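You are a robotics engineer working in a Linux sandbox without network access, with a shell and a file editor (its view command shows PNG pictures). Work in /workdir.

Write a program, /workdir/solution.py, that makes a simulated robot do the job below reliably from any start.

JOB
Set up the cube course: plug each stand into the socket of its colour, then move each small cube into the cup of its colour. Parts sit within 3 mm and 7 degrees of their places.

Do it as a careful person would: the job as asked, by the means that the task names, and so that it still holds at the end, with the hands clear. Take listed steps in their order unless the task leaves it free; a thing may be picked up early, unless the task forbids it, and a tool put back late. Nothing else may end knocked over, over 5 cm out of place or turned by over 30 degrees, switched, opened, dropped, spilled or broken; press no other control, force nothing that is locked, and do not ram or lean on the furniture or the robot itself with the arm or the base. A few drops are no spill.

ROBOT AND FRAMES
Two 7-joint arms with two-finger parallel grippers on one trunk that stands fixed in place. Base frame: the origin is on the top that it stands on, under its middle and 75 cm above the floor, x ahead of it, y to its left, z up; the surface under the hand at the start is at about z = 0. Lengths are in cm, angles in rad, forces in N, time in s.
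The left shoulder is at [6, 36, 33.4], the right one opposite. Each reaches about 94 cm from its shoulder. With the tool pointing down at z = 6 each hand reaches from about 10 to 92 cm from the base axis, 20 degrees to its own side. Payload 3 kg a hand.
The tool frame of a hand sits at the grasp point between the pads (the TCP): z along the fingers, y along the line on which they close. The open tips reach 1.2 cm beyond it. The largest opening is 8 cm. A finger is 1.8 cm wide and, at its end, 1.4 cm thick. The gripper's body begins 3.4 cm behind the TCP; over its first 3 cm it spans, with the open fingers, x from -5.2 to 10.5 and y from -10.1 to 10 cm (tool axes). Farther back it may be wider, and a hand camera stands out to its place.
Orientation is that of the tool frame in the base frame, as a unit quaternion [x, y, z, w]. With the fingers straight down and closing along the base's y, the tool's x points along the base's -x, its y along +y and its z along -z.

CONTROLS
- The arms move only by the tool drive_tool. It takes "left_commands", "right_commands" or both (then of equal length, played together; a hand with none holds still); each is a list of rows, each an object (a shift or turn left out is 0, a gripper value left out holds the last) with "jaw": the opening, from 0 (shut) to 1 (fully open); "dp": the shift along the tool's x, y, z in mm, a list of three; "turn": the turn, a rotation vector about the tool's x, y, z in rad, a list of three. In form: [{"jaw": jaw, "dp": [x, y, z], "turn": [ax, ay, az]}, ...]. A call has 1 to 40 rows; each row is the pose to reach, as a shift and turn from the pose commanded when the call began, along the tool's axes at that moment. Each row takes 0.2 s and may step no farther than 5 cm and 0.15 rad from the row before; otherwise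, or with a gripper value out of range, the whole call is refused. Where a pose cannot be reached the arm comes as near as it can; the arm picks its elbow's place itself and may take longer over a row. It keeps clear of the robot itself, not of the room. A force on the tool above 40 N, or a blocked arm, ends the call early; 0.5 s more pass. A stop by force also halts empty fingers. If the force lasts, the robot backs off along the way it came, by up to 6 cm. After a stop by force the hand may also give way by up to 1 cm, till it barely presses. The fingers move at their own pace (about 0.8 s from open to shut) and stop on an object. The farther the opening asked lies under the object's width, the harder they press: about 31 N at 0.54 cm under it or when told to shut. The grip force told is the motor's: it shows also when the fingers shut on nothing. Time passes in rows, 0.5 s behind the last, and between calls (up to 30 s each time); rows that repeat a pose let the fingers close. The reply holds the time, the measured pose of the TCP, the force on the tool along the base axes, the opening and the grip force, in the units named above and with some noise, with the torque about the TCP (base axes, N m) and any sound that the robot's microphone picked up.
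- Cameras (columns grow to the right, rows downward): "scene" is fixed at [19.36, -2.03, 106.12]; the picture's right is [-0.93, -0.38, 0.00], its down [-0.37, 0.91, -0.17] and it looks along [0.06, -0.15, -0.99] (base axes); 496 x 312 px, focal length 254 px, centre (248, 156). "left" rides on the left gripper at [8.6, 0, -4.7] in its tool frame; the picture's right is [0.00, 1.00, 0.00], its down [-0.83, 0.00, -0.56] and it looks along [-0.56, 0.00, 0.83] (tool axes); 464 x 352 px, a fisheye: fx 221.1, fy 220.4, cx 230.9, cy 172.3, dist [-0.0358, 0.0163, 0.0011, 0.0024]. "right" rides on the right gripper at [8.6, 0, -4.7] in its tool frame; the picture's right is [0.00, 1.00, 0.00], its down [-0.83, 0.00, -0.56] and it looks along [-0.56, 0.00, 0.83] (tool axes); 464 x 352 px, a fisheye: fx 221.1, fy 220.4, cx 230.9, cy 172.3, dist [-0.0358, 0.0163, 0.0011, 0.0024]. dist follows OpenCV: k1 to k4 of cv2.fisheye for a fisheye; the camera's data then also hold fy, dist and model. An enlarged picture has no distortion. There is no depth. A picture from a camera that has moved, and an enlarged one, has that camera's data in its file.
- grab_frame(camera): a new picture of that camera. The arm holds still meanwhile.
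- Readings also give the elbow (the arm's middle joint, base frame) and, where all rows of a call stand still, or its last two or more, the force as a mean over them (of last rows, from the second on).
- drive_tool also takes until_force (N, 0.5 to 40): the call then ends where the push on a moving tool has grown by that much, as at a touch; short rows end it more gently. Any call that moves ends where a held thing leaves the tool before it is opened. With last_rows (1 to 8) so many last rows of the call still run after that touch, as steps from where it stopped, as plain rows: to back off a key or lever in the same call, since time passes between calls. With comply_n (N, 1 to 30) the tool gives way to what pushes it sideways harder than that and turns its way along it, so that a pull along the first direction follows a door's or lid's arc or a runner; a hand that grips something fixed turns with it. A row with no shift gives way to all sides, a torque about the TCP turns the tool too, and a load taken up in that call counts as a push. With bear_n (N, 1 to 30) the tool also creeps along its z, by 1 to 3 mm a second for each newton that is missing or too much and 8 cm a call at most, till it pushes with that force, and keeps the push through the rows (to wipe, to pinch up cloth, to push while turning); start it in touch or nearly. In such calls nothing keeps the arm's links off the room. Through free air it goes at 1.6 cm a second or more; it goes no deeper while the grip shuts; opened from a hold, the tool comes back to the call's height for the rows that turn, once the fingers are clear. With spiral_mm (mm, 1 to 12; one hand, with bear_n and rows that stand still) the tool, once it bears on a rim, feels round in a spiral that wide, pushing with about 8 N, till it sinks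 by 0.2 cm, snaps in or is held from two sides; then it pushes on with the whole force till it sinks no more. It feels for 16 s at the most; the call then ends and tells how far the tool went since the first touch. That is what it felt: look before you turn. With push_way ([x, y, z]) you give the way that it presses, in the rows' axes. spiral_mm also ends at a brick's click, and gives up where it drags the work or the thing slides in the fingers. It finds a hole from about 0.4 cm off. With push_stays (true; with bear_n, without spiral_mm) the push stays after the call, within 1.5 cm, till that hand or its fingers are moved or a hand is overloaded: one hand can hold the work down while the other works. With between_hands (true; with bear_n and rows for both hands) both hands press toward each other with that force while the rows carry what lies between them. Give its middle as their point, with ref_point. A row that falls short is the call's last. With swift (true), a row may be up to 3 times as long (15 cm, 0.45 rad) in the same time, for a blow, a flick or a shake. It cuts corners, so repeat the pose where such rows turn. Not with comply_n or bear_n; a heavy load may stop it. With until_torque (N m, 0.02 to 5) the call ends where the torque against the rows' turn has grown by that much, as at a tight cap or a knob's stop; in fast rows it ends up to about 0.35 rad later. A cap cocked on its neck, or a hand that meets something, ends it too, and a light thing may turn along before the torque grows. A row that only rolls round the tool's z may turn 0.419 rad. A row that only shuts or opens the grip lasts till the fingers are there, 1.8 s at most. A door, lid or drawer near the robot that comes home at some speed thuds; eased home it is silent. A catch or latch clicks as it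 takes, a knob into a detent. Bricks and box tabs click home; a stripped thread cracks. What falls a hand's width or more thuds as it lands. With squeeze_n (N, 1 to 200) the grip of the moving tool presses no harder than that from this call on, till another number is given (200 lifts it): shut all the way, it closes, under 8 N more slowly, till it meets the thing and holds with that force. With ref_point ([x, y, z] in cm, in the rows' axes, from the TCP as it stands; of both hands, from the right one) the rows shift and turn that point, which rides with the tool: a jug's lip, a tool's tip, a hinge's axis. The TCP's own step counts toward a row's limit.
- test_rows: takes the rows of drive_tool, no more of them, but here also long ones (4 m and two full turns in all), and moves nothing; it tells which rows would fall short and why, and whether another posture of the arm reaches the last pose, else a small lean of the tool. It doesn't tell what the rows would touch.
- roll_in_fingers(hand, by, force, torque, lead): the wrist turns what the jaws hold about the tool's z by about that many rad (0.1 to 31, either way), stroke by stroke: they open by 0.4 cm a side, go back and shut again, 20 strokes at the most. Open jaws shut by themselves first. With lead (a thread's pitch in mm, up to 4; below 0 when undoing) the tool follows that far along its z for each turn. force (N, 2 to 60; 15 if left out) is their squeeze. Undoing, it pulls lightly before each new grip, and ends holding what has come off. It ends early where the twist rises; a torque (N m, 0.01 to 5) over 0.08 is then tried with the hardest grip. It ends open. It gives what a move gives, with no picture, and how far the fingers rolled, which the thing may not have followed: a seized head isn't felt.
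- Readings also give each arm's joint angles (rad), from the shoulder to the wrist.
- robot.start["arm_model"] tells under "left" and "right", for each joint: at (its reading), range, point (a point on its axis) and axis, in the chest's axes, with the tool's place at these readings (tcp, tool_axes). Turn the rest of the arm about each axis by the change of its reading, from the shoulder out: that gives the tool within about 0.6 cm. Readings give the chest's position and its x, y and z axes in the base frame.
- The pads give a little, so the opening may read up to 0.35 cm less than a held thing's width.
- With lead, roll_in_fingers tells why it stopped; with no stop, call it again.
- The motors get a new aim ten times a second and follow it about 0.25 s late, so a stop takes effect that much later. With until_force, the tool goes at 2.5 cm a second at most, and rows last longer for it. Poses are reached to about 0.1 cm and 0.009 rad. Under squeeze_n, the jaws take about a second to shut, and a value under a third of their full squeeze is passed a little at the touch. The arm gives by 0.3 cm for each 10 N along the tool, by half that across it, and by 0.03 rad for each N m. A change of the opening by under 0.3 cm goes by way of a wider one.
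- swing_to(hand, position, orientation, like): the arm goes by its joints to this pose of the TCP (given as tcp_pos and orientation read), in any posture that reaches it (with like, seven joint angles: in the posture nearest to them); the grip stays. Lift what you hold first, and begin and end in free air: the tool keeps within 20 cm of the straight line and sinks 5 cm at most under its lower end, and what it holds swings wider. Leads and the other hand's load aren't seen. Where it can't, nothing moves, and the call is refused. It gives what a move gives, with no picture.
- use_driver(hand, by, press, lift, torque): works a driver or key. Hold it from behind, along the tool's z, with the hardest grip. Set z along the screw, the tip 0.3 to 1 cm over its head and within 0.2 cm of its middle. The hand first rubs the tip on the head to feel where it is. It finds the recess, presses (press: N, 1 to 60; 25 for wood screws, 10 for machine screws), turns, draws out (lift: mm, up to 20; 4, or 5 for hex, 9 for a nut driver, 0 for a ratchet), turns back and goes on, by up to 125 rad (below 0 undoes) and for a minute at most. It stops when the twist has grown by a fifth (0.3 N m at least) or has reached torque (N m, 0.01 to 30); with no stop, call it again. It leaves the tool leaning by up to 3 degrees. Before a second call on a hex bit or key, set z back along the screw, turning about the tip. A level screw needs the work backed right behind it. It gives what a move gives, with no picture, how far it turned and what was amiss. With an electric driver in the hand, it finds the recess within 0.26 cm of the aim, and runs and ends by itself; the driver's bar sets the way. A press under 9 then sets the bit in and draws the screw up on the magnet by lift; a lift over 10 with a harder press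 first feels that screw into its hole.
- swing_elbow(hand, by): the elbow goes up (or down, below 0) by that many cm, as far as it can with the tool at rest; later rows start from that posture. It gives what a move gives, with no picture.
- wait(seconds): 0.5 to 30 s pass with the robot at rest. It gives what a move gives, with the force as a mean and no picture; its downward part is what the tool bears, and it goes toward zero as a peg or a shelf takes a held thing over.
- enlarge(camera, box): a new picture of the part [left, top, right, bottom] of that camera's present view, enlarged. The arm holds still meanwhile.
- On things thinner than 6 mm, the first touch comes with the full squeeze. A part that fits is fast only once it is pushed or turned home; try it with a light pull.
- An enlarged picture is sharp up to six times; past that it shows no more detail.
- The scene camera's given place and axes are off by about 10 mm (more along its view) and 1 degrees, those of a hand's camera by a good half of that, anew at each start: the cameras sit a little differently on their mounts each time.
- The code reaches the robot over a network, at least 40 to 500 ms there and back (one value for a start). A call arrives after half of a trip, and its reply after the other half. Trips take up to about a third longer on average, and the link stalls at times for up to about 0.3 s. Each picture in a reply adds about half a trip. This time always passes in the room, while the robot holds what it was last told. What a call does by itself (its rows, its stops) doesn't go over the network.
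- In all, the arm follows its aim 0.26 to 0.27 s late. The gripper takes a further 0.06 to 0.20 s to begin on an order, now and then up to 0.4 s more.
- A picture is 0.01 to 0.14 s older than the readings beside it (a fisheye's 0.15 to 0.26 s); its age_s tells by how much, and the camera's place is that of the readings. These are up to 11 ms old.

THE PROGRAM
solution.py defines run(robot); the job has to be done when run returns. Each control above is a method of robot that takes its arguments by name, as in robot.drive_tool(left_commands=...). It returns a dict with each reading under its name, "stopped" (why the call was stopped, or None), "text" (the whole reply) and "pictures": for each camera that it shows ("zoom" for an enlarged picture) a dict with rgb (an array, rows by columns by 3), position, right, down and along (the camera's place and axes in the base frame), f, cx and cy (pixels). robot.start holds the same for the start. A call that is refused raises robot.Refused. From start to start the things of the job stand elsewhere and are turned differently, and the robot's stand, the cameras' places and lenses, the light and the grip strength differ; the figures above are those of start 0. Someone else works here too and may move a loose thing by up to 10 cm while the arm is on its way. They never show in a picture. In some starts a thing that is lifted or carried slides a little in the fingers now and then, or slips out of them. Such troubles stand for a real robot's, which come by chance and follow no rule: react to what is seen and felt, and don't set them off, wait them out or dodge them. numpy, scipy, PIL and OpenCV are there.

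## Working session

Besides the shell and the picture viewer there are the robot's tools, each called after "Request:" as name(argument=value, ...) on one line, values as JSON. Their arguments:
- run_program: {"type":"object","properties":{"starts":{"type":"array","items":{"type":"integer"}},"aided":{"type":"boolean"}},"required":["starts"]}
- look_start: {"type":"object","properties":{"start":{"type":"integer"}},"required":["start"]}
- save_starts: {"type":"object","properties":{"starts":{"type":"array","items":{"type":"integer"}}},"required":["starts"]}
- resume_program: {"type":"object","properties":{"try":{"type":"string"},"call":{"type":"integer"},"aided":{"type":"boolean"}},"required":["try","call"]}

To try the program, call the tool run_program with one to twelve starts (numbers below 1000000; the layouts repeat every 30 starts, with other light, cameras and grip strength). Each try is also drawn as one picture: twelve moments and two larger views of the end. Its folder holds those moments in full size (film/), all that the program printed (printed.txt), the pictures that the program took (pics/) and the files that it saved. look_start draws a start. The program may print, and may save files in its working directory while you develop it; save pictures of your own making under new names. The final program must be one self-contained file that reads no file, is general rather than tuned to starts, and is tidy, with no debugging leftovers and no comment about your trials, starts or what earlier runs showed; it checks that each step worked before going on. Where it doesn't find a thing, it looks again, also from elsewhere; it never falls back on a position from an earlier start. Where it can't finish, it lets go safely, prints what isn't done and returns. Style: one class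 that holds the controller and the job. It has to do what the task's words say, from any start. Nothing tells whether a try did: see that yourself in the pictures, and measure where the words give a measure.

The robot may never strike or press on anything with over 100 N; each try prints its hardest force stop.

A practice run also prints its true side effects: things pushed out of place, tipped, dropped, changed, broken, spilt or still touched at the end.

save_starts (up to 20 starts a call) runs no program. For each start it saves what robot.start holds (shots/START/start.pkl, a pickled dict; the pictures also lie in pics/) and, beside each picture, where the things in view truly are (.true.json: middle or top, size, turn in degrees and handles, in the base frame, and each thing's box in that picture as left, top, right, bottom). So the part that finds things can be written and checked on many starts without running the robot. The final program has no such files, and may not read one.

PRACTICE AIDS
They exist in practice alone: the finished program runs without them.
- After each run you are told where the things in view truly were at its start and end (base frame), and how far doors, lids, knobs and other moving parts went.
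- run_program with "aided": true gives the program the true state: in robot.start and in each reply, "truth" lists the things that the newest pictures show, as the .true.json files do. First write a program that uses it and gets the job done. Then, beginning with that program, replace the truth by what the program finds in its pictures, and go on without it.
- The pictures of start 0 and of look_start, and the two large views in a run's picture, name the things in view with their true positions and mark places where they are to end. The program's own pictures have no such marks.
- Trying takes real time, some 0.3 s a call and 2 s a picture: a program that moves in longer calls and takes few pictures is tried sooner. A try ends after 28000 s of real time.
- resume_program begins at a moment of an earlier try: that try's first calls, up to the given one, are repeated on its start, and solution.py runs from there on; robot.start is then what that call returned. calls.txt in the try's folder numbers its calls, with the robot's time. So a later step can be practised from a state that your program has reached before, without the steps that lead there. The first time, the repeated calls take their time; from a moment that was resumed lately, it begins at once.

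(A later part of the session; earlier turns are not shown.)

```bash
cd /workdir && cat p1_geo.py
```

```text
"""Sets up the cube course: the stands go into their sockets, then the cubes into their cups.

Things are found by fitting their known shapes to the colour outlines in the hand cameras'
pictures; each camera is first calibrated on the course plate. One arm works at a time while the
other is parked. Lengths are in cm, poses are 4 x 4 matrices in the base frame.
"""
import heapq
import itertools
from types import SimpleNamespace as Record

import cv2
import numpy as np
from scipy.ndimage import gaussian_filter1d
from scipy.spatial.transform import Rotation

# ---------------------------------------------------------------------------------- the parts

COLOURS = ("red", "green", "yellow", "blue", "white")
STANDS = [(colour, "stand") for colour in ("blue", "yellow", "green", "red")]
CUBES = [(colour, "cube") for colour in ("white", "red", "green", "yellow", "blue")]
PLATE = ("course", "plate")

CUBE, CUP, CUP_HEIGHT, CUP_DEPTH = 4.0, 4.7, 1.4, 1.0
PLATE_SIZE, PLATE_TOP, SOCKET_TOP, WHITE_CUP_TOP = (15.0, 22.0), 1.2, 2.6, 2.4
HOLDER_TOP, SOCKET_PLAY, SOCKET_WALL, CHAMFER, BEVEL = 1.5, 0.04, 0.34, 0.14, 0.04
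PLACES = {"blue": (0.0, 0.0), "red": (-4.4, 7.6), "green": (4.4, 7.6),
          "yellow": (4.4, -7.6), "white": (-4.4, -7.6)}
PEGS = {"red": [(-0.8, -1.4), (0.8, -1.4), (0.8, 1.4), (-0.8, 1.4)],
        "green": [(-1.0, -1.5), (1.0, -0.8), (1.0, 0.8), (-1.0, 1.5)],
        "yellow": [(0.0, -1.8), (1.2, 0.0), (0.0, 1.8), (-1.2, 0.0)],
        "blue": [(-1.1, -1.1), (1.1, -1.1), (1.1, 1.1), (-1.1, 1.1)]}
STAND_HEIGHT = {"red": 4.8, "green": 6.0, "yellow": 7.2, "blue": 8.4}
PEG_PERIOD = {"red": 180, "green": 360, "yellow": 180, "blue": 90}

# ---------------------------------------------------------------------------------- the robot

DOWN = np.diag([-1.0, 1.0, -1.0])
MAX_OPENING, WIDE_PLAY, NARROW_PLAY, PAD_MIDDLE, HOVER = 8.0, 1.3, 0.5, 0.35, 6.0
ARMS = {
    "left": Record(shoulder=np.array([6.0, 36.0, 33.4]), side=1,
                   ready=[0.85, -0.05, 0.0, 2.2, 0.0, 0.9, -0.5],
                   parked=[0.2, -0.5, 0.0, 2.45, 0.0, 1.2, -0.5]),
    "right": Record(shoulder=np.array([6.0, -36.0, 33.4]), side=-1,
                    ready=[-0.1, -0.3, 0.0, 2.45, 0.0, 1.0, -0.7],
                    parked=[0.4, -0.3, -1.35, 2.05, -0.3, 1.1, -0.8]),
}
HAND_BODY = [((-2.1, -10.2, -6.0), (2.1, 10.2, -3.4)),
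             ((-3.1, -10.2, -10.6), (3.1, 10.2, -6.0)),
             ((-5.2, -1.6, -8.0), (-2.0, 1.6, -4.1)),
             ((7.0, -1.5, -8.0), (10.7, 1.5, -4.3)),
             ((2.0, -0.8, -10.0), (7.0, 0.8, -6.0)),
             ((-6.0, -6.0, -26.0), (6.0, 6.0, -10.6))]
CLUTTER_TOP = 2.5
WORK_AREA = np.array([[8.0, -72.0], [78.0, 36.0]])

# A solid has eight corners: a ring of four below and the same ring above.
FACES = np.array([(3, 2, 1, 0), (4, 5, 6, 7), (0, 1, 5, 4), (1, 2, 6, 5), (2, 3, 7, 6), (3, 0, 4, 7)])
EDGES = [(a, b, [f for f, face in enumerate(FACES) if a in face and b in face])
         for a, b in itertools.combinations(range(8), 2)
         if sum(a in face and b in face for face in FACES) == 2]


# ---------------------------------------------------------------------------------- geometry

def frame(position=(0, 0, 0), rotation=np.eye(3)):
    pose = np.eye(4)
    pose[:3, :3], pose[:3, 3] = rotation, position
    return pose


def turn(axis, degrees):
    return Rotation.from_euler(axis, degrees, degrees=True).as_matrix()


def spin(degrees):
    return frame(rotation=turn("z", degrees))


def rotvec(rotation):
    return Rotation.from_matrix(rotation[:3, :3]).as_rotvec()


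def from_rotvec(vector):
    return Rotation.from_rotvec(vector).as_matrix()


def apply(pose, points):
    return points @ pose[:3, :3].T + pose[:3, 3]


def raised(pose, height):
    return frame((0, 0, height)) @ pose


def unit(vectors):
    return vectors / (np.linalg.norm(vectors, axis=-1, keepdims=True) + 1e-12)


def wrap(degrees):
    return (degrees + 180) % 360 - 180


def ramp(values, zero, one):
    return np.clip((values - zero) / (one - zero), 0, 1)


def gap(a, b):
    """Distance and angle (degrees) between two poses."""
    return (np.linalg.norm(a[:3, 3] - b[:3, 3]),
            np.degrees(np.linalg.norm(rotvec(a[:3, :3].T @ b[:3, :3]))))


def is_near(a, b, distance, angle):
    return bool(np.less(gap(a, b), (distance, angle)).all())


def yaw_of(rotation):
    """The part of a rotation that is about the vertical, in degrees."""
    return np.degrees(np.arctan2(rotation[1, 0] - rotation[0, 1], rotation[0, 0] + rotation[1, 1]))


def tilt_of(pose):
    return np.degrees(np.arccos(np.clip(pose[2, 2], -1, 1)))


def lean_of(tool):
    return 180 - tilt_of(tool)


def levelled(pose, noise=2.5):
    """Drops a tilt so small that it is only noise."""
    return frame(pose[:3, 3], turn("z", yaw_of(pose))) if tilt_of(pose) < noise else pose


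def square(side):
    return np.array([(-1, -1), (1, -1), (1, 1), (-1, 1)]) * np.asarray(side) / 2


def grown(outline, margin):
    sides = np.roll(outline, -1, 0) - outline
    normals = unit(np.c_[sides[:, 1], -sides[:, 0]])
    before = np.roll(normals, 1, 0)
    return outline + margin * (normals + before) / (1 + (normals * before).sum(1))[:, None]


def prism(outline, bottom, top):
    return np.r_[np.c_[outline, np.ones(4) * bottom], np.c_[outline, np.ones(4) * top]]


def block(low, high):
    low, high = np.asarray(low), np.asarray(high)
    return prism(square(high[:2] - low[:2]) + (low[:2] + high[:2]) / 2, low[2], high[2])


def face_planes(solids):
    """Outward normals and offsets of the six faces of each solid."""
    quads = solids[:, FACES]
    normals = unit(np.cross(quads[:, :, 2] - quads[:, :, 0], quads[:, :, 3] - quads[:, :, 1]))
    return normals, (normals * quads.mean(2)).sum(-1)


def ray_depths(solids, origin, rays):
    """For each ray and solid, the multiple of the ray at which it enters (inf if it misses)."""
    normals, offsets = face_planes(solids)
    slope = np.einsum("sfk,rk->rsf", normals, rays)
    reach = (offsets - normals @ origin) / np.where(abs(slope) < 1e-9, 1e-9, slope)
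    enter = np.where(slope < 0, reach, -np.inf).max(2)
    leave = np.where(slope >= 0, reach, np.inf).min(2)
    return np.where((enter < leave) & (leave > 0), enter, np.inf)


def surface_points(solid, step):
    points = []
    for a, b, c, d in solid[FACES]:
        u = np.linspace(0, 1, int(np.linalg.norm(b - a) / step) + 2)[:, None, None]
        v = np.linspace(0, 1, int(np.linalg.norm(d - a) / step) + 2)[None, :, None]
        points.append(((a + u * (b - a)) * (1 - v) + (d + u * (c - d)) * v).reshape(-1, 3))
    return np.concatenate(points)


def make_shape(parts, uncoloured=()):
    """Prepares (colour, solid) parts for outline fitting and for clearance checks."""
    solids = np.array([solid for _, solid in parts])
    points, tangents, owners, faces = [], [], [], []
    for (index, solid), (a, b, adjacent) in itertools.product(enumerate(solids), EDGES):
        side = solid[b] - solid[a]
        length = np.linalg.norm(side)
        for along in np.linspace(0.2, length - 0.2, int(length / 0.25)) if length > 0.8 else ():
            points.append(solid[a] + side * along / length)
            tangents.append(side / length)
            owners.append(index)
            faces.append(adjacent)
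    skins = [surface_points(solid, 1.2) for solid in solids]
    return Record(solids=solids, colours=np.array([COLOURS.index(c) for c, _ in parts]),
                  points=np.array(points), tangents=np.array(tangents),
                  owners=np.array(owners), faces=np.array(faces),
                  core=np.concatenate([0.75 * s + 0.25 * s.mean(0) for s in skins]),
                  cloud=np.concatenate([surface_points(s, 0.7) for s in [*solids, *uncoloured]]))


def plate_shape():
    """Origin: under the middle of the plate."""
    parts = [("white", prism(square(CUP) + PLACES["white"], PLATE_TOP + BEVEL, WHITE_CUP_TOP - 2 * BEVEL))]
    for colour, peg in PEGS.items():
        hole = grown(np.array(peg), SOCKET_PLAY) + PLACES[colour]
        rim = grown(hole, SOCKET_WALL)
        tops = np.repeat([SOCKET_TOP - BEVEL, SOCKET_TOP - BEVEL - CHAMFER], 2)
        for i in range(4):
            wall = [rim[i - 1], rim[i], hole[i], hole[i - 1]]
            parts.append((colour, prism(wall, PLATE_TOP + BEVEL, tops)))
    return make_shape(parts, [prism(square(PLATE_SIZE), PLATE_TOP - 0.1, PLATE_TOP)])


def stand_shape(colour):
    """Origin: the middle of the cup's rim, with the peg along -z."""
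    return make_shape([(colour, prism(square(CUP + BEVEL / 2), BEVEL - CUP_HEIGHT, -BEVEL)),
                       (colour, prism(PEGS[colour], BEVEL - STAND_HEIGHT[colour], BEVEL - CUP_HEIGHT))])


def cube_shape(colour):
    """Origin: the middle of the top face."""
    return make_shape([(colour, prism(square(CUBE - BEVEL / 2), BEVEL / 4 - CUBE, -BEVEL / 4))])


SHAPES = {PLATE: plate_shape(), **{name: stand_shape(name[0]) for name in STANDS},
          **{name: cube_shape(name[0]) for name in CUBES}}


def width_of(name):
    return CUBE if name in CUBES else CUP


def height_of(name):
    return CUBE if name in CUBES else STAND_HEIGHT[name[0]]


def middle_of(name, pose):
    return apply(pose, np.array([0, 0, -height_of(name) / 2]))


def base_of(name):
    """The thing that has the socket or the cup for this one."""
    stand = (name[0], "stand")
    return stand if name in CUBES and stand in STANDS else PLATE


def period_of(name):
    """The turn (degrees) about its axis after which a thing looks the same."""
    return 90 if name in CUBES else PEG_PERIOD[name[0]]


def foot_of(name, pose):
    return apply(pose, SHAPES[name].solids)[..., 2].min()


def is_socketed(name, pose):
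    """Whether the end of a peg may be hidden in a socket of the holder."""
    return name in STANDS and tilt_of(pose) < 10 and foot_of(name, pose) > 0.1


def on_bench(name, rotation):
    """The pose with this rotation in which the thing rests at z = 0."""
    return frame((0, 0, -foot_of(name, frame(rotation=rotation))), rotation)


def resting_poses(name):
    """The ways in which a thing can rest, each as a list over its turns about the vertical."""
    ways = [(np.eye(3), 90, 10)]
    if name in STANDS:
        ways.append((turn("y", 180), 90, 15))
        for side in range(0, min(period_of(name), 180), 90):
            peg = np.array(PEGS[name[0]]) @ turn("z", side)[0, :2]
            slope = np.arctan2(CUP / 2 - peg.max(), height_of(name) - CUP_HEIGHT)
            ways.append((turn("y", 90 - np.degrees(slope)) @ turn("z", side), 360, 15))
    return [[on_bench(name, turn("z", yaw) @ rotation) for yaw in range(0, span, step)]
            for rotation, span, step in ways]


RESTS = {name: resting_poses(name) for name in STANDS + CUBES}


def finger_boxes(opening):
    """(low, high) corners of boxes round both fingers, in the tool frame."""
    steps = [(0.9, 0.0, 1.4, -0.6, 1.2), (1.0, 0.1, 2.0, -1.6, -0.6), (1.1, 0.5, 2.65, -3.4, -1.6)]
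    boxes = []
    for half, inner, outer, back, front in steps:
        boxes.append(((-half, opening / 2 + inner, back), (half, opening / 2 + outer, front)))
        boxes.append(((-half, -opening / 2 - outer, back), (half, -opening / 2 - inner, front)))
    return boxes


def load_boxes(name, grip):
    """Boxes round the parts of a held thing, in the tool frame."""
    return [(solid.min(0), solid.max(0)) for solid in apply(grip, SHAPES[name].solids)]


def squared_up(grip):
    """A grip after the shutting fingers have centred the thing and turned its sides to the pads."""
    axis = abs(grip[1, :3]).argmax()
    side = grip[:3, axis] * np.sign(grip[1, axis])
    return frame(grip[:3, 3] * (1, 0, 1), from_rotvec(np.cross(side, (0, 1, 0))) @ grip[:3, :3])


def box_distance(boxes, pose, points):
    """The least distance from boxes that ride on a pose to a cloud of points."""
    local = (points - pose[:3, 3]) @ pose[:3, :3]
    low, high = np.array(boxes).transpose(1, 0, 2)
    local = local[((local > low.min(0) - 3) & (local < high.max(0) + 3)).all(1), None]
    outside = np.maximum(np.maximum(low - local, local - high), 0)
    return np.sqrt((outside ** 2).sum(2).min(initial=9.0))


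def lowest(boxes, pose):
    return (np.array(boxes) * pose[2, :3]).min(1).sum(1).min() + pose[2, 3]


def column(centre, radius, top):
    angle, z = np.meshgrid(np.radians(np.arange(0, 360, 8)), np.arange(0.0, top, 1.5))
    return np.c_[centre[0] + radius * np.cos(angle.ravel()),
                 centre[1] + radius * np.sin(angle.ravel()), z.ravel()]


ROBOT_FEET = np.concatenate([column((0, 0), 6.0, 30)] + [column(arm.shoulder, radius, top)
                            for arm in ARMS.values() for radius, top in ((10.0, 13), (7.0, 30))])


def clearance(tool, opening, cloud):
    """How near the hand comes to the bench, the robot or a cloud of points on its way down to a pose."""
    fingers = finger_boxes(opening)
    room = min(lowest(fingers, tool) - 0.3, lowest(HAND_BODY, tool) - CLUTTER_TOP)
    cloud = np.concatenate([cloud, ROBOT_FEET])
    cloud = cloud[np.linalg.norm(cloud[:, :2] - tool[:2, 3], axis=1) < 30]
    for height in np.linspace(0, HOVER, 4):
        if room > 0:
            room = min(room, box_distance(HAND_BODY + fingers, raised(tool, height), cloud))
    return room


def crowding(room):
    """A cost for little clearance."""
    return 2 * ramp(room, 1.2, 0.25) ** 2 if room > 0.25 else np.inf


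def wrist_of(hand, tool):
    """Roughly where the middle of the wrist lies for a pose of the tool."""
    axis = tool[:3, 2]
    flange = tool[:3, 3] - 20.7 * axis
    inward = ARMS[hand].shoulder - flange
    return flange + 8.8 * unit(inward - axis * (inward @ axis))


def heading_of(hand, tool):
    """The tool's yaw (degrees), unwrapped so as to lie within the travel of the last joint,
    and how far that is from the middle of this travel."""
    x, y, _ = tool[:3, 3] - ARMS[hand].shoulder
    middle = np.degrees(np.arctan2(y, x)) - 45 * ARMS[hand].side
    twist = wrap(yaw_of(tool[:3, :3] @ DOWN) - middle)
    return middle + twist, twist


def strain(hand, tool):
    """A rough cost of a pose for an arm: infinite where it can't be reached."""
    stretch = np.linalg.norm(wrist_of(hand, tool) - ARMS[hand].shoulder)
    twist = abs(heading_of(hand, tool)[1])
    if not 21.5 < stretch < 71.0 or twist > 155:
        return np.inf
    return (twist / 110) ** 2 + max(stretch - 68, 0) / 3 + max(26 - stretch, 0) ** 2 / 5 + (lean_of(tool) / 15) ** 1.5


def between(hand, start, end, shares):
    """Poses on the way from start to end: round the shoulder, turning the way the wrist can follow."""
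    shoulder, ends = ARMS[hand].shoulder, []
    for pose in (start, end):
        x, y, z = pose[:3, 3] - shoulder
        yaw = heading_of(hand, pose)[0]
        ends.append(np.r_[np.hypot(x, y), np.arctan2(y, x), z, yaw, rotvec(turn("z", -yaw) @ pose[:3, :3] @ DOWN)])
    if gap(start, end)[1] < 25:
        ends[1][3] = ends[0][3] + wrap(ends[1][3] - ends[0][3])
    return [frame(shoulder + (radius * np.cos(azimuth), radius * np.sin(azimuth), z),
                  turn("z", yaw) @ from_rotvec(lean) @ DOWN)
            for radius, azimuth, z, yaw, *lean in ends[0] + np.outer(shares, ends[1] - ends[0])]


def eased(hand, start, end):
    """Poses from start to end, one for each row, that begin and end gently."""
    rough = between(hand, start, end, np.linspace(0, 1, 9))
    length, angle = 8 * np.max([gap(a, b) for a, b in zip(rough, rough[1:])], axis=0)
    count = int(np.pi / 2 * max(length / 4.0, angle / 6.5)) + 1
    return between(hand, start, end, (1 - np.cos(np.linspace(0, np.pi, count + 1)[1:])) / 2)


def grips(name, pose):
    """(cost, grip) for the ways to take a thing by two opposite sides; a grip is its pose in the tool frame."""
    depths = {0.9: 0.0, 0.0: 1.2} if name in CUBES else {0.7: 0.0}
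    shifts = (0, -0.7, 0.7, -1.35, 1.35) + (-2.0, 2.0) * (name in CUBES)
    for azimuth in range(0, 360, 90):
        if abs((pose @ spin(azimuth))[2, 1]) > 0.4:
            continue
        leans = (0, -10, 10, -20, 20, -30, 30) if tilt_of(pose) < 20 else range(-90, 91, 5)
        for lean, shift, depth in itertools.product(leans, shifts, depths):
            tool = spin(azimuth) @ frame((shift, 0, -depth), turn("y", lean) @ DOWN) @ frame((0, 0, -PAD_MIDDLE))
            if lean_of(pose @ tool) < 52:
                yield depths[depth] + shift ** 2, np.linalg.inv(tool)


def cheapest(options, extra_cost):
    """The feasible options in the order of their whole cost; extra_cost is only worked out when needed."""
    heap = [(option.cost, False, index) for index, option in enumerate(options) if option.cost < np.inf]
    heapq.heapify(heap)
    while heap and heap[0][0] < np.inf:
        cost, whole, index = heapq.heappop(heap)
        if whole:
            yield options[index]
        else:
            heapq.heappush(heap, (cost + extra_cost(options[index]), True, index))


def tool_at(model, angles, chest):
    """The tool's pose at these joint angles."""
    pose = frame(chest)
    for axis, point, change in zip(model["axis"], model["point"], np.subtract(angles, model["at"])):
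        pose = pose @ frame(point, from_rotvec(unit(np.array(axis)) * change)) @ frame(np.negative(point))
    return pose @ frame(model["tcp"], np.transpose(model["tool_axes"]))
```

```bash
cd /workdir && cat p2_vis.py
```

```text
# ---------------------------------------------------------------------------------- vision

DARK, BARE = 5, 6

# How far (cm) from a predicted outline its edge is sought, pass by pass.
FAR, NEAR = (1.0, 0.6, 0.3, 0.15, 0.1), (0.3, 0.15, 0.1)

# How far a pose may be off before it is fitted: three shifts (cm) and three turns (rad).
LOOSE = (2.0, 2.0, 0.6, 0.15, 0.15, 0.3)
RESTING = (2.0, 2.0, 0.4, 0.01, 0.01, 0.3)
KNOWN = (0.3, 0.3, 0.15, 0.02, 0.02, 0.05)
FIXED = (0.1, 0.1, 0.02, 0.001, 0.001, 0.01)
MEASURED = (0.02, 0.02, 0.02, 0.001, 0.001, 0.001)
SIDEWAYS = (0.5, 0.5, 0.03, 0.003, 0.003, 0.03)
LEVEL = (2.0, 2.0, 0.1, 0.002, 0.002, 0.2)
PINCHED = (0.5, 0.1, 0.5, 0.01, 0.15, 0.02)


def colour_maps(rgb):
    """How well each pixel matches each of COLOURS, a dark plate and a bare bench or mat (0 to 1)."""
    hue, saturation, value = cv2.split(cv2.cvtColor(rgb / 255, cv2.COLOR_RGB2HSV))
    pale = ramp(value, 0.85, 0.95)
    value = value / max(np.percentile(value, 85), 0.05)

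    def near(centre, full, none):
        return ramp(abs(wrap(hue - centre)), none, full)

    # Bright light bleaches a colour and shifts its hue; these two measures stay about the same.
    yellowness, blueness = hue + 60 * saturation, hue - 55 * np.minimum(saturation, 0.87)
    wood = ramp(abs(yellowness - 62), 15, 9) * near(42, 21, 26) * ramp(saturation, 0.14, 0.22)
    bluish = near(198, 21, 28) * np.maximum(ramp(saturation, 0.38, 0.5), ramp(saturation * value, 0.2, 0.3))
    on_mat = (bluish > 0.9) & (blueness < 157)
    mat = np.clip(np.median(blueness[on_mat]) if on_mat.mean() > 0.05 else 0, 147.5, 154)
    red = near(2, 9, 16) * ramp(saturation + 0.15 * pale, 0.3, 0.42)
    green = near(128, 27, 45) * ramp(saturation + 0.1 * pale, 0.25, 0.37)
    yellow = near(54, 14, 19) * ramp(yellowness, 72, 80) * ramp(saturation, 0.25, 0.35)
    blue = bluish * ramp(blueness - mat, 2.5, 6.5)
    # In glare, yellow can't be told from the bench nor blue from the mat.
    glare = 0.6 * ramp(np.median(rgb, axis=2), 215, 235) * ramp(saturation, 0.05, 0.12)
    yellow, blue = np.maximum(yellow, glare * near(56, 7, 11)), np.maximum(blue, glare * near(184, 8, 14))
    white = ramp(saturation, 0.32, 0.2) * ramp(value, 0.45, 0.58) * (1 - wood)
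    dark = ramp(saturation, 0.45, 0.33) * ramp(value, 0.66, 0.54)
    maps = np.dstack([red, green, yellow, blue]) * ramp(value, 0.08, 0.16)[..., None]
    return np.dstack([maps, white, dark, np.maximum(wood, bluish)]).astype(np.float32)


def make_view(picture, nominal, mount):
    """An enlarged (pinhole) picture, with the camera's nominal pose corrected by its mount's error."""
    rgb = cv2.GaussianBlur(picture["rgb"].astype(np.float32), (0, 0), 0.7)
    return Record(rgb=rgb, maps=colour_maps(rgb), size=np.array(rgb.shape[1::-1]), f=picture["f"],
                  centre=np.array([picture["cx"], picture["cy"]]),
                  nominal=nominal, pose=nominal @ mount, own=np.zeros((0, 8, 3)), things={}, held=None)


def camera_pose(picture):
    axes = np.array([picture["right"], picture["down"], picture["along"]]).T
    return frame(picture["position"], Rotation.from_matrix(axes).as_matrix())


def project(view, points):
    local = (points - view.pose[:3, 3]) @ view.pose[:3, :3]
    return view.centre + view.f * local[..., :2] / np.maximum(local[..., 2:], 0.5)


def rays_through(view, pixels):
    return np.c_[(pixels - view.centre) / view.f, np.ones(len(pixels))] @ view.pose[:3, :3].T


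def at_height(view, pixel, z):
    ray = rays_through(view, np.array([pixel]))[0]
    return view.pose[:3, 3] + ray * (z - view.pose[2, 3]) / min(ray[2], -0.05)


def depth_of(view, points):
    return np.maximum((points - view.pose[:3, 3]) @ view.pose[:3, 2], 0.5)


def in_frame(view, pixels):
    return ((pixels > 4) & (pixels < view.size - 5)).all(-1)


def sample(image, pixels):
    pixels = pixels.astype(np.float32)
    return cv2.remap(image, pixels[..., 0], pixels[..., 1], cv2.INTER_LINEAR, borderMode=cv2.BORDER_REPLICATE)


def others_in(view, name):
    """The solids of the hand and of all other known things, with their colours (-1: none)."""
    solids, colours = [view.own], [np.full(len(view.own), -1)]
    for other, pose in view.things.items():
        if other != name:
            solids.append(apply(pose, SHAPES[other].solids))
            colours.append(SHAPES[other].colours)
    return np.concatenate(solids), np.concatenate(colours)


def outline(view, name, pose):
    """The points of a thing's outline that should show as colour edges, and their share of all.
    A cube in the hand is so near that all its edges are used, whatever colour lies beside them."""
    shape, eye, plain = SHAPES[name], view.pose[:3, 3], name == view.held and name in CUBES
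    solids = apply(pose, shape.solids)
    normals, offsets = face_planes(solids)
    facing = (normals @ eye > offsets)[shape.owners[:, None], shape.faces]
    index = np.flatnonzero(facing.any(1) if plain else facing[:, 0] != facing[:, 1])
    points, owners = apply(pose, shape.points[index]), shape.owners[index]
    pixels, depths = project(view, points), depth_of(view, points)
    along = project(view, points + 0.05 * shape.tangents[index] @ pose[:3, :3].T) - pixels
    outward = unit(np.c_[along[:, 1], -along[:, 0]])
    outward *= np.sign((outward * (pixels - project(view, solids.mean(1))[owners])).sum(1))[:, None]
    rays = rays_through(view, pixels + 2 * outward)
    outer = np.isinf(ray_depths(solids, eye, rays)).all(1) | plain
    if is_socketed(name, pose):
        outer &= points[:, 2] > HOLDER_TOP
    keep = outer & in_frame(view, pixels)
    others, colours = others_in(view, name)
    if len(others):
        hits = ray_depths(others, eye, rays[keep])
        same = colours == shape.colours[owners[keep], None]
        keep[keep] = ~((hits < depths[keep, None]) | (same & np.isfinite(hits))).any(1)
    return Record(points=shape.points[index[keep]], colours=shape.colours[owners[keep]],
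                  pixels=pixels[keep], outward=outward[keep], scale=view.f / depths[keep],
                  share=keep.sum() / max(outer.sum(), 1), plain=plain)


def find_edges(view, line, reach):
    """For each outline point, the offset (px) of the best colour edge within reach (cm),
    and how surely the thing's colour ends there (0 to 1)."""
    radius = np.ceil(np.clip(reach * np.median(line.scale), 2.5, 40))
    steps = np.arange(-radius - 3, radius + 3.1, 0.5)
    pixels = line.pixels[:, None] + steps[:, None] * line.outward[:, None]
    match = np.zeros(pixels.shape[:2])
    for colour in np.unique(line.colours):
        match[line.colours == colour] = sample(view.maps[..., colour], pixels[line.colours == colour])
    profiles = sample(view.rgb, pixels)
    change = 2 * gaussian_filter1d(profiles, 1.2, axis=1, order=1)
    # A change along the thing's own colour is mostly shading, unless the thing is white.
    tint = unit((profiles * match[..., None]).sum(1, keepdims=True))
    shading = (change * tint).sum(2, keepdims=True) * (line.colours != COLOURS.index("white"))[:, None, None]
    slope = np.linalg.norm(change - 0.75 * shading * tint, axis=2)
    peaks = slope[:, 6:-6] >= np.maximum(slope[:, 5:-7], slope[:, 7:-5])
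    ending = match[:, :-12] * (1 - 0.75 * match[:, 12:]) * (1 - 0.6 * match[:, 9:-3])
    response = slope[:, 6:-6] * (0.4 + 0.6 * peaks) * np.maximum(ending, 0.4 * line.plain)
    best = (response / (1 + 0.5 * (steps[6:-6] / radius) ** 2)).argmax(1)
    rows = np.arange(len(best))
    before, peak, after = (slope[rows, best + 6 + k] for k in (-1, 0, 1))
    fine = np.clip((before - after) / np.minimum(before - 2 * peak + after, -1e-6) / 4, -0.5, 0.5)
    sure = (response[rows, best] > 1.2) * (1 - 0.7 * ramp(match[rows, best + 12], 0.5, 1.0) * (not line.plain))
    return steps[best + 6] + fine, sure


def fit(name, pose, views, spread, reaches=NEAR, axes=np.eye(3), calibrate=False):
    """Refines a pose on the outlines in the views. spread: how far it may be off (3 shifts, 3 turns,
    along the given axes). With calibrate, the common mount error of the views is refined too."""
    anchor, pose = pose, pose.copy()
    mount = np.linalg.inv(views[0].nominal) @ views[0].pose
    mount_spread = [1, 1, 1, 0.02, 0.02, 0.02] if calibrate else [1e-6] * 6
    prior = np.diag(1 / np.r_[spread, mount_spread])
    prior[:6, :6] = prior[:6, :6] @ np.kron(np.eye(2), axes.T)
    for reach in reaches:
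        found = []
        for view in views:
            line = outline(view, name, pose)
            if len(line.points) > 5:
                offsets, sure = find_edges(view, line, reach)
                edge = line.pixels + offsets[:, None] * line.outward
                found.append((view, line, edge, sure * np.sqrt(25 / max(sure.sum(), 25))))
        for _ in range(4):
            drift = np.r_[pose[:3, 3] - anchor[:3, 3], rotvec(pose[:3, :3] @ anchor[:3, :3].T),
                          mount[:3, 3] * calibrate, rotvec(mount) * calibrate]
            rows, errors = [prior], [prior @ drift]
            for view, line, edge, weight in found:
                points, camera = apply(pose, line.points), view.pose[:3, :3]
                pixels = project(view, points)
                error = ((pixels - edge) * line.outward).sum(1) / line.scale
                pull = np.c_[line.outward, -(line.outward * (pixels - view.centre)).sum(1) / view.f] @ camera.T
                noise = 0.012 + 0.6 / line.scale
                weight = weight / noise / np.sqrt(1 + (error / np.maximum(reach / 3, noise)) ** 2)
                rows.append(weight[:, None] * np.c_[pull, np.cross(points - pose[:3, 3], pull), -pull @ camera,
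                                                    -np.cross(points - view.pose[:3, 3], pull) @ camera])
                errors.append(weight * error)
            rows = np.concatenate(rows)
            step = -np.linalg.solve(rows.T @ rows, rows.T @ np.concatenate(errors))
            pose = frame(pose[:3, 3] + step[:3], from_rotvec(step[3:6]) @ pose[:3, :3])
            if calibrate:
                mount = mount @ frame(step[6:9], from_rotvec(step[9:]))
                for view in views:
                    view.pose = view.nominal @ mount
    return pose


def agreement(view, name, pose, tolerance=0.05):
    """How well a picture bears out a pose (0 to 1), and the share of the outline that it can show."""
    line = outline(view, name, pose)
    if len(line.points) < 8:
        return 0.0, 0.0
    offsets, sure = find_edges(view, line, 2 * tolerance + 0.1)
    score = np.mean(sure * np.exp(-(offsets / (0.8 + tolerance * line.scale)) ** 2 / 2))
    if name != PLATE and not line.plain:
        core = apply(pose, SHAPES[name].core)
        pixels, eye = project(view, core), view.pose[:3, 3]
        shown = in_frame(view, pixels)
        others = others_in(view, name)[0]
        if len(others):
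            shown &= ray_depths(others, eye, core - eye).min(1) > 1
        if shown.any():
            score *= ramp(sample(view.maps[..., SHAPES[name].colours[0]], pixels[None, shown]).mean(), 0.4, 0.85)
    return score, line.share


def paint(size, corners):
    """A mask of the convex hulls of sets of pixels."""
    mask = np.zeros(tuple(size[::-1]), np.uint8)
    for pixels in np.clip(corners, -4000, 4000):
        cv2.fillConvexPoly(mask, cv2.convexHull(np.round(pixels * 16).astype(np.int32)), 1, shift=4)
    return mask


def ballot(view, name):
    """Each pixel's vote for (1) or against (-1) showing the thing; 0 where something else may hide it."""
    colour = SHAPES[name].colours[0]
    match = view.maps[..., colour]
    others, colours = others_in(view, name)
    explained = cv2.dilate(paint(view.size, project(view, others[np.isin(colours, (colour, -1))])), np.ones((5, 5)))
    covered = paint(view.size, project(view, others))
    return np.where((explained > 0) | ((covered > 0) & (match < 0.5)), 0, 2 * match - 1).astype(np.float32)


def guesses(view, name):
    """Rough poses of a thing, from matching its silhouettes to the unexplained blobs of its colour."""
    votes = ballot(view, name)
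    solid = cv2.morphologyEx((votes > 0.3).astype(np.uint8), cv2.MORPH_OPEN, np.ones((5, 5)))
    _, _, stats, middles = cv2.connectedComponentsWithStats(solid)
    found = []
    for (left, top, width, height, area), middle in zip(stats[1:], middles[1:]):
        spot = at_height(view, middle, height_of(name) / 2)
        scale = view.f / depth_of(view, spot)
        if not 6 < area / scale ** 2 < 300 or (spot[:2] < WORK_AREA[0]).any() or (spot[:2] > WORK_AREA[1]).any():
            continue
        shrink, corner = 4 / scale, np.array([left, top]) - 7 * scale
        size = np.int32((np.array([width, height]) + 14 * scale) * shrink)
        patch = cv2.warpAffine(votes, np.c_[np.eye(2) * shrink, -corner * shrink], tuple(size))
        for way in RESTS[name]:
            ranked = []
            for rest in way:
                pose = frame(spot * (1, 1, 0)) @ rest
                pixels = project(view, apply(pose, SHAPES[name].solids)) * shrink
                origin = pixels.min((0, 1)) - 3
                inside = paint(np.int32(np.minimum(pixels.max((0, 1)) - origin + 4, size)), pixels - origin)
                ring = cv2.dilate(inside, np.ones((5, 5))) - inside
                tally = (cv2.matchTemplate(patch, inside.astype(np.float32), cv2.TM_CCORR)
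                         - cv2.matchTemplate(np.maximum(patch, 0), ring.astype(np.float32), cv2.TM_CCORR))
                _, best, _, where = cv2.minMaxLoc(tally)
                pixel = project(view, pose[:3, 3]) + (where - origin) / shrink + corner
                ranked.append((best / max(inside.sum(), 1), frame(at_height(view, pixel, pose[2, 3]), pose[:3, :3])))
            found.append(max(ranked, key=lambda guess: guess[0]))
    found.sort(key=lambda guess: -guess[0])
    return [pose for score, pose in found[:4] if score > max(0.3, found[0][0] - 0.25)]


def peg_votes(view, name, pose):
    """For each quarter turn of a stand, the area (square cm) by which the picture favours it over the others."""
    votes, areas = ballot(view, name), []
    for angle in range(0, period_of(name), 90):
        solids = apply(pose @ spin(angle), SHAPES[name].solids)
        if is_socketed(name, pose):
            solids[..., 2] = np.maximum(solids[..., 2], HOLDER_TOP)
        areas.append((votes * paint(view.size, project(view, solids))).sum())
    return (areas - np.mean(areas)) * (depth_of(view, pose[:3, 3]) / view.f) ** 2


def turn_peg(name, pose, views):
    """The pose with the quarter turn about the thing's axis that suits its peg best."""
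    if period_of(name) == 90:
        return pose
    votes = sum(peg_votes(view, name, fit(name, pose, [view], SIDEWAYS, NEAR[:2])) for view in views)
    return pose @ spin(90 * votes.argmax()) if votes.max() > votes[0] + 0.05 else pose


def refine(name, pose, views, spread, reaches=FAR, axes=np.eye(3)):
    """Fits a pose, and again if the peg turns out to be turned otherwise."""
    pose = fit(name, pose, views, spread, reaches, axes)
    turned = turn_peg(name, pose, views)
    return pose if turned is pose else fit(name, turned, views, spread, NEAR, axes)


def settle(name, pose, views, spread, reaches=FAR):
    """Refines the pose of a thing at rest; only one that is already tilted may tilt further."""
    if 8 < tilt_of(pose) < 170:
        return refine(name, pose, views, spread[:3] + LOOSE[3:], reaches)
    return refine(name, levelled(pose, 8), views, spread, reaches)


def evidence(name, pose, views):
    """How strongly the views speak for a pose (up to 0.4 each), less a margin for an unlikely one."""
    scores, shares = np.transpose([agreement(view, name, fit(name, pose, [view], SIDEWAYS)) for view in views])
    oddness = 0.1 * (8 < tilt_of(pose) < 50) + 0.15 * (tilt_of(pose) > 110) + ramp(foot_of(name, pose), -0.6, -1.5)
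    return ramp(shares, 0.15, 0.6) @ np.maximum(scores - 0.6, -0.3) - oddness


def locate(name, views, hints=()):
    """The best (evidence, pose) for a thing in the views, beginning with the hinted poses."""
    best = (0.0, None)
    starts = itertools.chain(((views[-1], hint) for hint in hints),
                             ((view, guess) for view in views[::-1] for guess in guesses(view, name)))
    for view, start in starts:
        pose = settle(name, start, [view], RESTING)
        if agreement(view, name, pose)[0] < 0.75:
            pose = refine(name, pose, [view], LOOSE, FAR[1:])
        if agreement(view, name, pose)[0] > 0.6:
            pose = settle(name, pose, [seen for seen in views if outline(seen, name, pose).share > 0.3] or [view], RESTING)
            best = max(best, (evidence(name, pose, views), pose), key=lambda found: found[0])
        if best[0] > min(0.65, 0.3 * len(views)):
            break
    return best


def top_view(view, middle, half, z, per_cm):
    """Pixel places of a level square grid (rows along y, columns along x), and its points."""
    steps = np.arange(-half, half, 1 / per_cm)
    points = np.dstack([*np.meshgrid(middle[0] + steps, middle[1] + steps), np.full((len(steps),) * 2, z)])
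    return project(view, points), points


def guess_plate(view):
    """A rough pose of the course plate, from its dark top and the places of its colours."""
    per_cm, half = 2, 14
    pixels, points = top_view(view, at_height(view, view.size / 2, 0), 34, SOCKET_TOP - 0.6, per_cm)
    maps = [sample(view.maps[..., k], pixels) * in_frame(view, pixels) for k in range(DARK + 1)]
    size, best = np.array([2 * half * per_cm + 1] * 2), (-np.inf, None)
    for yaw in range(0, 360, 4):
        def stencil(corners):
            mask = paint(size, [(corners @ turn("z", yaw)[:2, :2].T + half) * per_cm]).astype(np.float32)
            return mask / mask.sum()

        stencils = [stencil(square(3.5) + PLACES[colour]) for colour in COLOURS]
        stencils.append(4 * stencil(square(PLATE_SIZE)) - 2 * stencil(square(PLATE_SIZE) * 1.15))
        votes = sum(np.minimum(cv2.matchTemplate(np.float32(m), s, cv2.TM_CCORR), 0.7 if k < DARK else 9)
                    for k, (m, s) in enumerate(zip(maps, stencils)))
        _, score, _, (col, row) = cv2.minMaxLoc(votes)
        if score > best[0]:
            best = score, frame(points[row + half * per_cm, col + half * per_cm] * (1, 1, 0), turn("z", yaw))
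    return best[1]


def bare_spots(view, middle):
    """Points on the bench with nothing round them, the roomiest first."""
    per_cm = 4
    pixels, points = top_view(view, middle, 24, 0.0, per_cm)
    rgb = cv2.GaussianBlur(sample(view.rgb, pixels), (0, 0), 0.8)
    change = cv2.morphologyEx(rgb, cv2.MORPH_GRADIENT, np.ones((3, 3))).sum(2) / (rgb.sum(2) + 30)
    taken = paint(view.size, project(view, others_in(view, None)[0])).astype(np.float32)
    bare = (sample(view.maps[..., BARE], pixels) > 0.5) & (change < 0.11) & in_frame(view, pixels)
    bare &= sample(taken, pixels) < 0.5
    room = cv2.distanceTransform(np.pad(bare, 1).astype(np.uint8), cv2.DIST_L2, 5)[1:-1, 1:-1] / per_cm
    spots = []
    while room.max() > 3.4 and len(spots) < 12:
        spots.append(points[np.unravel_index(room.argmax(), room.shape)])
        room[np.linalg.norm(points - spots[-1], axis=2) < 4] = 0
    return spots
```

```bash
cd /workdir && sed -n 1,300p p3_job.py
```

```text
# ---------------------------------------------------------------------------------- the job

# Views of the bench: the hand, the point that it faces and the twist of its wrist.
SURVEY = [("left", (48, -15), 20), ("left", (30, 0), 60), ("right", (45, -22), -40), ("right", (55, -48), -40)]
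FURTHER_VIEWS = [("left", (55, 10), 0), ("left", (20, -10), 0), ("right", (32, -55), 0), ("right", (66, -25), 0)]
HANDOVER = np.array([48.0, -12.0, 0.0])
# Views of the plate for a calibration: distance, twist, lean and how far off the picture's middle it is.
CALIBRATION = [(34, 0, 20, 0.4), (19, 65, 15, 0), (30, 30, 10, -0.4), (24, -65, -18, 0), (21, -20, 10, 0)]
# Sideways offsets with which a thing is offered to its socket or cup, one after the other.
OFFSETS = [(0, 0), (0, 0), (0.08, 0.08), (-0.08, -0.08), (0.08, -0.08), (-0.08, 0.08), (0, 0)]
ATTEMPTS, SEARCHES = 12, 2


def label(name):
    return "the " + " ".join(name)


class CubeCourse:
    """The controller and the job. A step that doesn't work raises RuntimeError and is tried again."""

    def __init__(self, robot):
        self.robot, self.readings = robot, dict(robot.start)
        self.hand, self.held, self.grip = None, None, None
        self.cameras = {hand: np.linalg.inv(self.tool(hand)) @ camera_pose(robot.start["pictures"][hand])
                        for hand in ARMS}
        self.mounts, self.things, self.last_seen = {}, {}, {}
        self.sightings = {name: [] for name in STANDS + CUBES}
        self.attempts = dict.fromkeys(STANDS + CUBES, 0)
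        self.waits = dict.fromkeys(STANDS + CUBES, 0)
        self.vain_searches = dict.fromkeys(STANDS + CUBES, 0)
        self.out_of_reach = {hand: [] for hand in ARMS}
        self.failed_grasps = []

    # ------------------------------------------------------------------ moving

    def tool(self, hand=None):
        hand = hand or self.hand
        rotation = Rotation.from_quat(self.readings[f"{hand}_orientation"]).as_matrix()
        return frame(self.readings[f"{hand}_tcp_pos"], rotation)

    def opening(self):
        return self.readings[f"{self.hand}_grip_width"]

    def commands(self, origin, poses, width=None):
        jaw = {} if width is None else {"jaw": min(width / MAX_OPENING, 1.0)}
        steps = [np.linalg.inv(origin) @ pose for pose in poses]
        return {f"{self.hand}_commands":
                [dict(dp=(10 * step[:3, 3]).tolist(), turn=rotvec(step).tolist(), **jaw) for step in steps]}

    def drive(self, waypoints, width=None, **options):
        """Moves through the waypoints; returns whether the move ran to its end."""
        poses = [self.tool()]
        for waypoint in waypoints:
            poses += eased(self.hand, poses[-1], waypoint)
        poses.append(poses[-1])
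        for first in range(0, len(poses) - 1, 40):
            rows = self.commands(poses[first], poses[first + 1:first + 41], width)
            self.readings.update(self.robot.drive_tool(**rows, **options))
            self.check_hold()
            if self.readings["stopped"]:
                return False
        return True

    def check_hold(self):
        if self.held and abs(self.opening() - width_of(self.held)) > 0.6:
            name, self.held = self.held, None
            self.things[name] = self.tool() @ self.grip
            self.forget(name)
            raise RuntimeError(f"{label(name)} is not between the fingers")

    def set_jaws(self, width):
        self.readings.update(self.robot.drive_tool(**self.commands(np.eye(4), [np.eye(4)], width)))

    def rise(self, height):
        self.drive([raised(self.tool(), height)])

    def withdraw(self, angles):
        """Lifts the working hand clear of the bench and swings its arm to a posture."""
        if self.tool()[2, 3] < 23:
            self.rise(24 - self.tool()[2, 3])
        pose = tool_at(self.robot.start["arm_model"][self.hand], angles, self.readings["chest position"])
        orientation = Rotation.from_matrix(pose[:3, :3]).as_quat()
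        for share in (0.3, 0.5, 1.0):
            try:
                self.readings.update(self.robot.swing_to(hand=self.hand, position=pose[:3, 3].tolist(),
                                                         orientation=orientation.tolist(), like=angles))
                break
            except self.robot.Refused:
                self.travel(between(self.hand, self.tool(), pose, [share])[0])
        if gap(self.tool(), pose)[0] > 3:
            raise RuntimeError(f"the {self.hand} arm was stopped on its way")

    def use(self, hand):
        """Makes an arm the working one, with its elbow up, and parks the other."""
        if self.hand != hand:
            self.hand = next(other for other in ARMS if other != hand)
            self.withdraw(ARMS[self.hand].parked)
            self.hand = hand
            self.withdraw(ARMS[hand].ready)
        elif abs(self.readings[f"{hand}_joint angles"][2]) > 0.9 and not self.held:
            self.withdraw(ARMS[hand].ready)

    def cloud(self, without=None):
        """Points on the surfaces of the known things."""
        clouds = [apply(pose, SHAPES[name].cloud) for name, pose in self.things.items() if name != without]
        return np.concatenate([np.zeros((0, 3)), *clouds])

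    def route(self, start, end, name=None, grip=None):
        """Waypoints up, across and down: over everything, or with a load as low as is safe."""
        boxes = HAND_BODY + finger_boxes(MAX_OPENING) + (load_boxes(name, grip) if name else [])
        cloud, floor = self.cloud(name), CLUTTER_TOP + 2
        if not name and np.linalg.norm((end - start)[:2, 3]) > 3:
            floor = max(STAND_HEIGHT.values()) + 2
        for height in np.arange(min(start[2, 3], end[2, 3]), 32, 1.5):
            first, last = (raised(pose, max(height - pose[2, 3], 0)) for pose in (start, end))
            if all(lowest(boxes, pose) > floor and box_distance(boxes, pose, cloud) > 1.3
                   for pose in eased(self.hand, first, last)):
                break
        return [first] * bool(height > start[2, 3]) + [last] * bool(height > end[2, 3]) + [end]

    def reaches(self, waypoints):
        """Whether the working arm can follow the waypoints."""
        poses = [self.tool()]
        for waypoint in waypoints:
            distance, angle = gap(poses[-1], waypoint)
            count = 1 if distance < 12 and angle < 25 else 5
            poses += between(self.hand, poses[-1], waypoint, np.linspace(0, 1, count + 1)[1:])
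        return "short" not in self.robot.test_rows(**self.commands(poses[0], poses[1:]))["text"]

    def travel(self, end, width=None):
        """Moves to a pose, over whatever is in the way; returns whether the arm reached it."""
        if not self.drive(self.route(self.tool(), end, self.held, self.grip), width):
            raise RuntimeError("the hand was stopped on its way")
        if is_near(self.tool(), end, 1.0, 4):
            return True
        self.out_of_reach[self.hand].append(end)
        return False

    def align(self, aim, point, tolerance):
        """Corrects the pose until a point of the tool frame is over the place that aim gives it."""
        for _ in range(3):
            miss = apply(aim, point) - apply(self.tool(), point)
            if np.linalg.norm(miss[:2]) < tolerance and gap(self.tool(), aim)[1] < 0.6:
                return
            self.drive([aim], until_force=6)

    # ------------------------------------------------------------------ looking

    def viewpoint(self, point, distance, yaw, lean, aside=0.0):
        """The tool pose, well above the bench, at which the camera faces a point."""
        camera = self.cameras[self.hand]
        axes = turn("z", yaw) @ turn("y", lean) @ DOWN @ camera[:3, :3]
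        sight, tool = axes @ unit(np.array([aside, -0.15, 1])), frame(point, axes) @ np.linalg.inv(camera)
        bottom = lowest(HAND_BODY + finger_boxes(MAX_OPENING) + (load_boxes(self.held, self.grip) if self.held else []), tool)
        return frame(-sight * max(distance, (bottom - 14) / sight[2])) @ tool

    def go_to_best(self, options):
        """Travels to the cheapest of the (cost, tool pose) options that the arm reaches."""
        for _, tool in sorted(options, key=lambda option: option[0]):
            if strain(self.hand, tool) < np.inf and self.reaches(self.route(self.tool(), tool, self.held, self.grip)):
                if self.travel(tool, None if self.held else MAX_OPENING):
                    return True
        return False

    def face(self, point, distance, twist, lean, aside=0.0):
        """Brings the camera to where it faces a point, with the wrist twisted and leant about that far."""
        yaw = twist + np.subtract(*heading_of(self.hand, frame(point, DOWN)))
        return self.go_to_best([(abs(more_yaw) / 25 + abs(more_lean) / 11,
                                 self.viewpoint(point, distance, yaw + more_yaw, lean + more_lean, aside))
                                for more_yaw in (0, -25, 25, -50, 50, -80, 80) for more_lean in (0, -12, 12, -25)])

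    def look(self, point, radius):
        """An enlarged picture of what lies within radius of a point."""
        lens, tool = self.robot.start["pictures"][self.hand], self.tool()
        nominal, mount = tool @ self.cameras[self.hand], self.mounts.get(self.hand, np.eye(4))
        way = apply(np.linalg.inv(nominal @ mount), point)
        middle = (lens["cx"], lens["cy"]) + lens["f"] * np.arctan2(np.hypot(*way[:2]), way[2]) * unit(way[:2])
        half = lens["f"] * np.arctan2(radius, np.linalg.norm(way))
        box = np.r_[np.maximum(middle - half, 0), np.minimum(middle + half, lens["rgb"].shape[1::-1])]
        picture = self.robot.enlarge(camera=self.hand, box=box.astype(int).tolist())["pictures"]["zoom"]
        view = make_view(picture, nominal, mount)
        view.own = apply(tool, np.array([block(*box) for box in finger_boxes(self.opening()) + HAND_BODY[:1]]))
        if self.held:
            self.things[self.held] = tool @ self.grip
        view.things, view.held = dict(self.things), self.held
        return view

    def forget(self, name):
        self.last_seen[name], self.sightings[name] = self.things.pop(name), []

    def track(self, name, view, subject):
        """Checks a known thing against a picture. Its pose is renewed if it has moved or is the subject."""
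        pose = self.things[name]
        sight = pose[:3, 3] - view.pose[:3, 3]
        slack = 0.2 + 0.012 * (sight @ sight) / max(-sight[2], 1)
        if outline(view, name, pose).share < (0.2 if subject else 0.5) or slack > 0.9:
            return
        seen = fit(name, pose, [view], KNOWN if subject else SIDEWAYS, FAR[1:])
        score = agreement(view, name, seen)[0]
        if score < (0.55 if subject else 0.3):
            self.forget(name)
            del view.things[name]
        elif subject or score > 0.7 and not is_near(seen, pose, slack, 7):
            views = self.sightings[name] = self.sightings[name][-3:] + [view]
            self.things[name] = view.things[name] = turn_peg(name, seen, views)

    def take_in(self, view, subject=None):
        known = [name for name in STANDS + CUBES if name in self.things and name != self.held]
        for name in sorted(known, key=lambda name: depth_of(view, self.things[name][:3, 3])):
            self.track(name, view, name == subject)
        for name in STANDS + CUBES:
            if name not in self.things:
                self.sightings[name] = self.sightings[name][-3:] + [view]

    def identify(self):
        """Seeks each thing whose place isn't known in the pictures taken since it was lost."""
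        for name in STANDS + CUBES:
            if name not in self.things and self.sightings[name]:
                hints = [self.last_seen[name]] if name in self.last_seen else []
                hints += self.homes(name)[:1] if hints and base_of(name) in self.things else []
                strength, pose = locate(name, self.sightings[name], hints)
                if strength > 0.27:
                    self.things[name] = pose
                    for view in itertools.chain(*self.sightings.values()):
                        view.things.setdefault(name, pose)

    def examine(self, point, distance=36, twist=0):
        """Takes in a wide view round a point, if the working hand can get one."""
        if self.face(point, distance, twist, 10):
            view = self.look(point, 0.68 * distance)
            self.take_in(view)
            return view
        return None

    def look_at(self, name):
        """Takes in a close view of a thing from where the hand is, and notes whether it sits in its place."""
        view = self.look(middle_of(name, self.things[name]), 10)
        self.take_in(view, name)
        self.identify()
        home = self.home_near(name, 0.7, 7)
        if home is not None and is_near(fit(name, home, [view], SIDEWAYS), home, 0.3, 6):
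            self.things[name] = home

    def study(self, name):
        """Looks at a thing from the side on which its lower part shows best."""
        pose, options = self.things[name], []
        peg = apply(pose, SHAPES[name].solids[-1])
        others = np.concatenate([apply(self.things[other], SHAPES[other].solids) for other in self.things if other != name])
        for yaw in yaw_of(pose) + np.arange(22.5, 360, 45):
            tool = self.viewpoint(peg.mean(0), 22, yaw, -29)
            eye = (tool @ self.cameras[self.hand])[:3, 3]
            hidden = (ray_depths(others, eye, np.maximum(peg, (-99, -99, 2)) - eye).min(1) < 1).mean()
            options.append((8 * hidden + strain(self.hand, tool), tool))
        if self.go_to_best(options):
            self.look_at(name)

    def find_plate(self):
        for point, twist in itertools.product(((32, -20, 0), (32, 0, 0), (48, -25, 0)), (0, -60)):
            if self.face(np.array(point), 38, twist, 15):
                view = self.look(np.array(point), 28)
                pose = fit(PLATE, guess_plate(view), [view], (2, 2, 2, 0.03, 0.03, 0.2), FAR)
                score, share = agreement(view, PLATE, pose, 0.15)
                if score > 0.5 and share > 0.2:
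                    self.things[PLATE] = frame(pose[:3, 3] * (1, 1, 0), turn("z", yaw_of(pose)))
                    return
        raise RuntimeError("the course plate was not found")

    def calibrate(self):
        """Finds how the working hand's camera sits on its mount, from several views of the plate.
        The first camera also measures the plate's pose, which the second then relies on."""
        if PLATE not in self.things:
            self.find_plate()
        middle, views = self.things[PLATE][:3, 3] + (0, 0, 2), []
        needed, spread = (3, MEASURED) if self.mounts else (4, LEVEL)
        for stance in CALIBRATION:
            if self.face(middle, *stance):
                views.append(self.look(middle, 14))
            if len(views) >= needed:
                for view in views:
                    view.pose = view.nominal
                pose = fit(PLATE, self.things[PLATE], views, spread, (1.5, 1.2) + FAR, calibrate=True)
                if np.median([agreement(view, PLATE, pose)[0] for view in views]) > 0.65:
                    self.things[PLATE] = levelled(pose)
                    self.mounts[self.hand] = np.linalg.inv(views[0].nominal) @ views[0].pose
                    return
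        del self.things[PLATE]
        raise RuntimeError(f"the {self.hand} camera could not be calibrated")

    def survey(self):
        self.mounts.clear()
        for hand, (x, y), twist in SURVEY:
            self.use(hand)
            if hand not in self.mounts:
                self.calibrate()
            self.examine(np.array([x, y, 0]), 36, twist)
        self.identify()

    def search(self, name):
        """Looks for a thing, first round the place where it was, then all over the bench."""
        views = [(hand, point, 36, twist + more) for more in (0, 90) for hand, point, twist in FURTHER_VIEWS + SURVEY]
```

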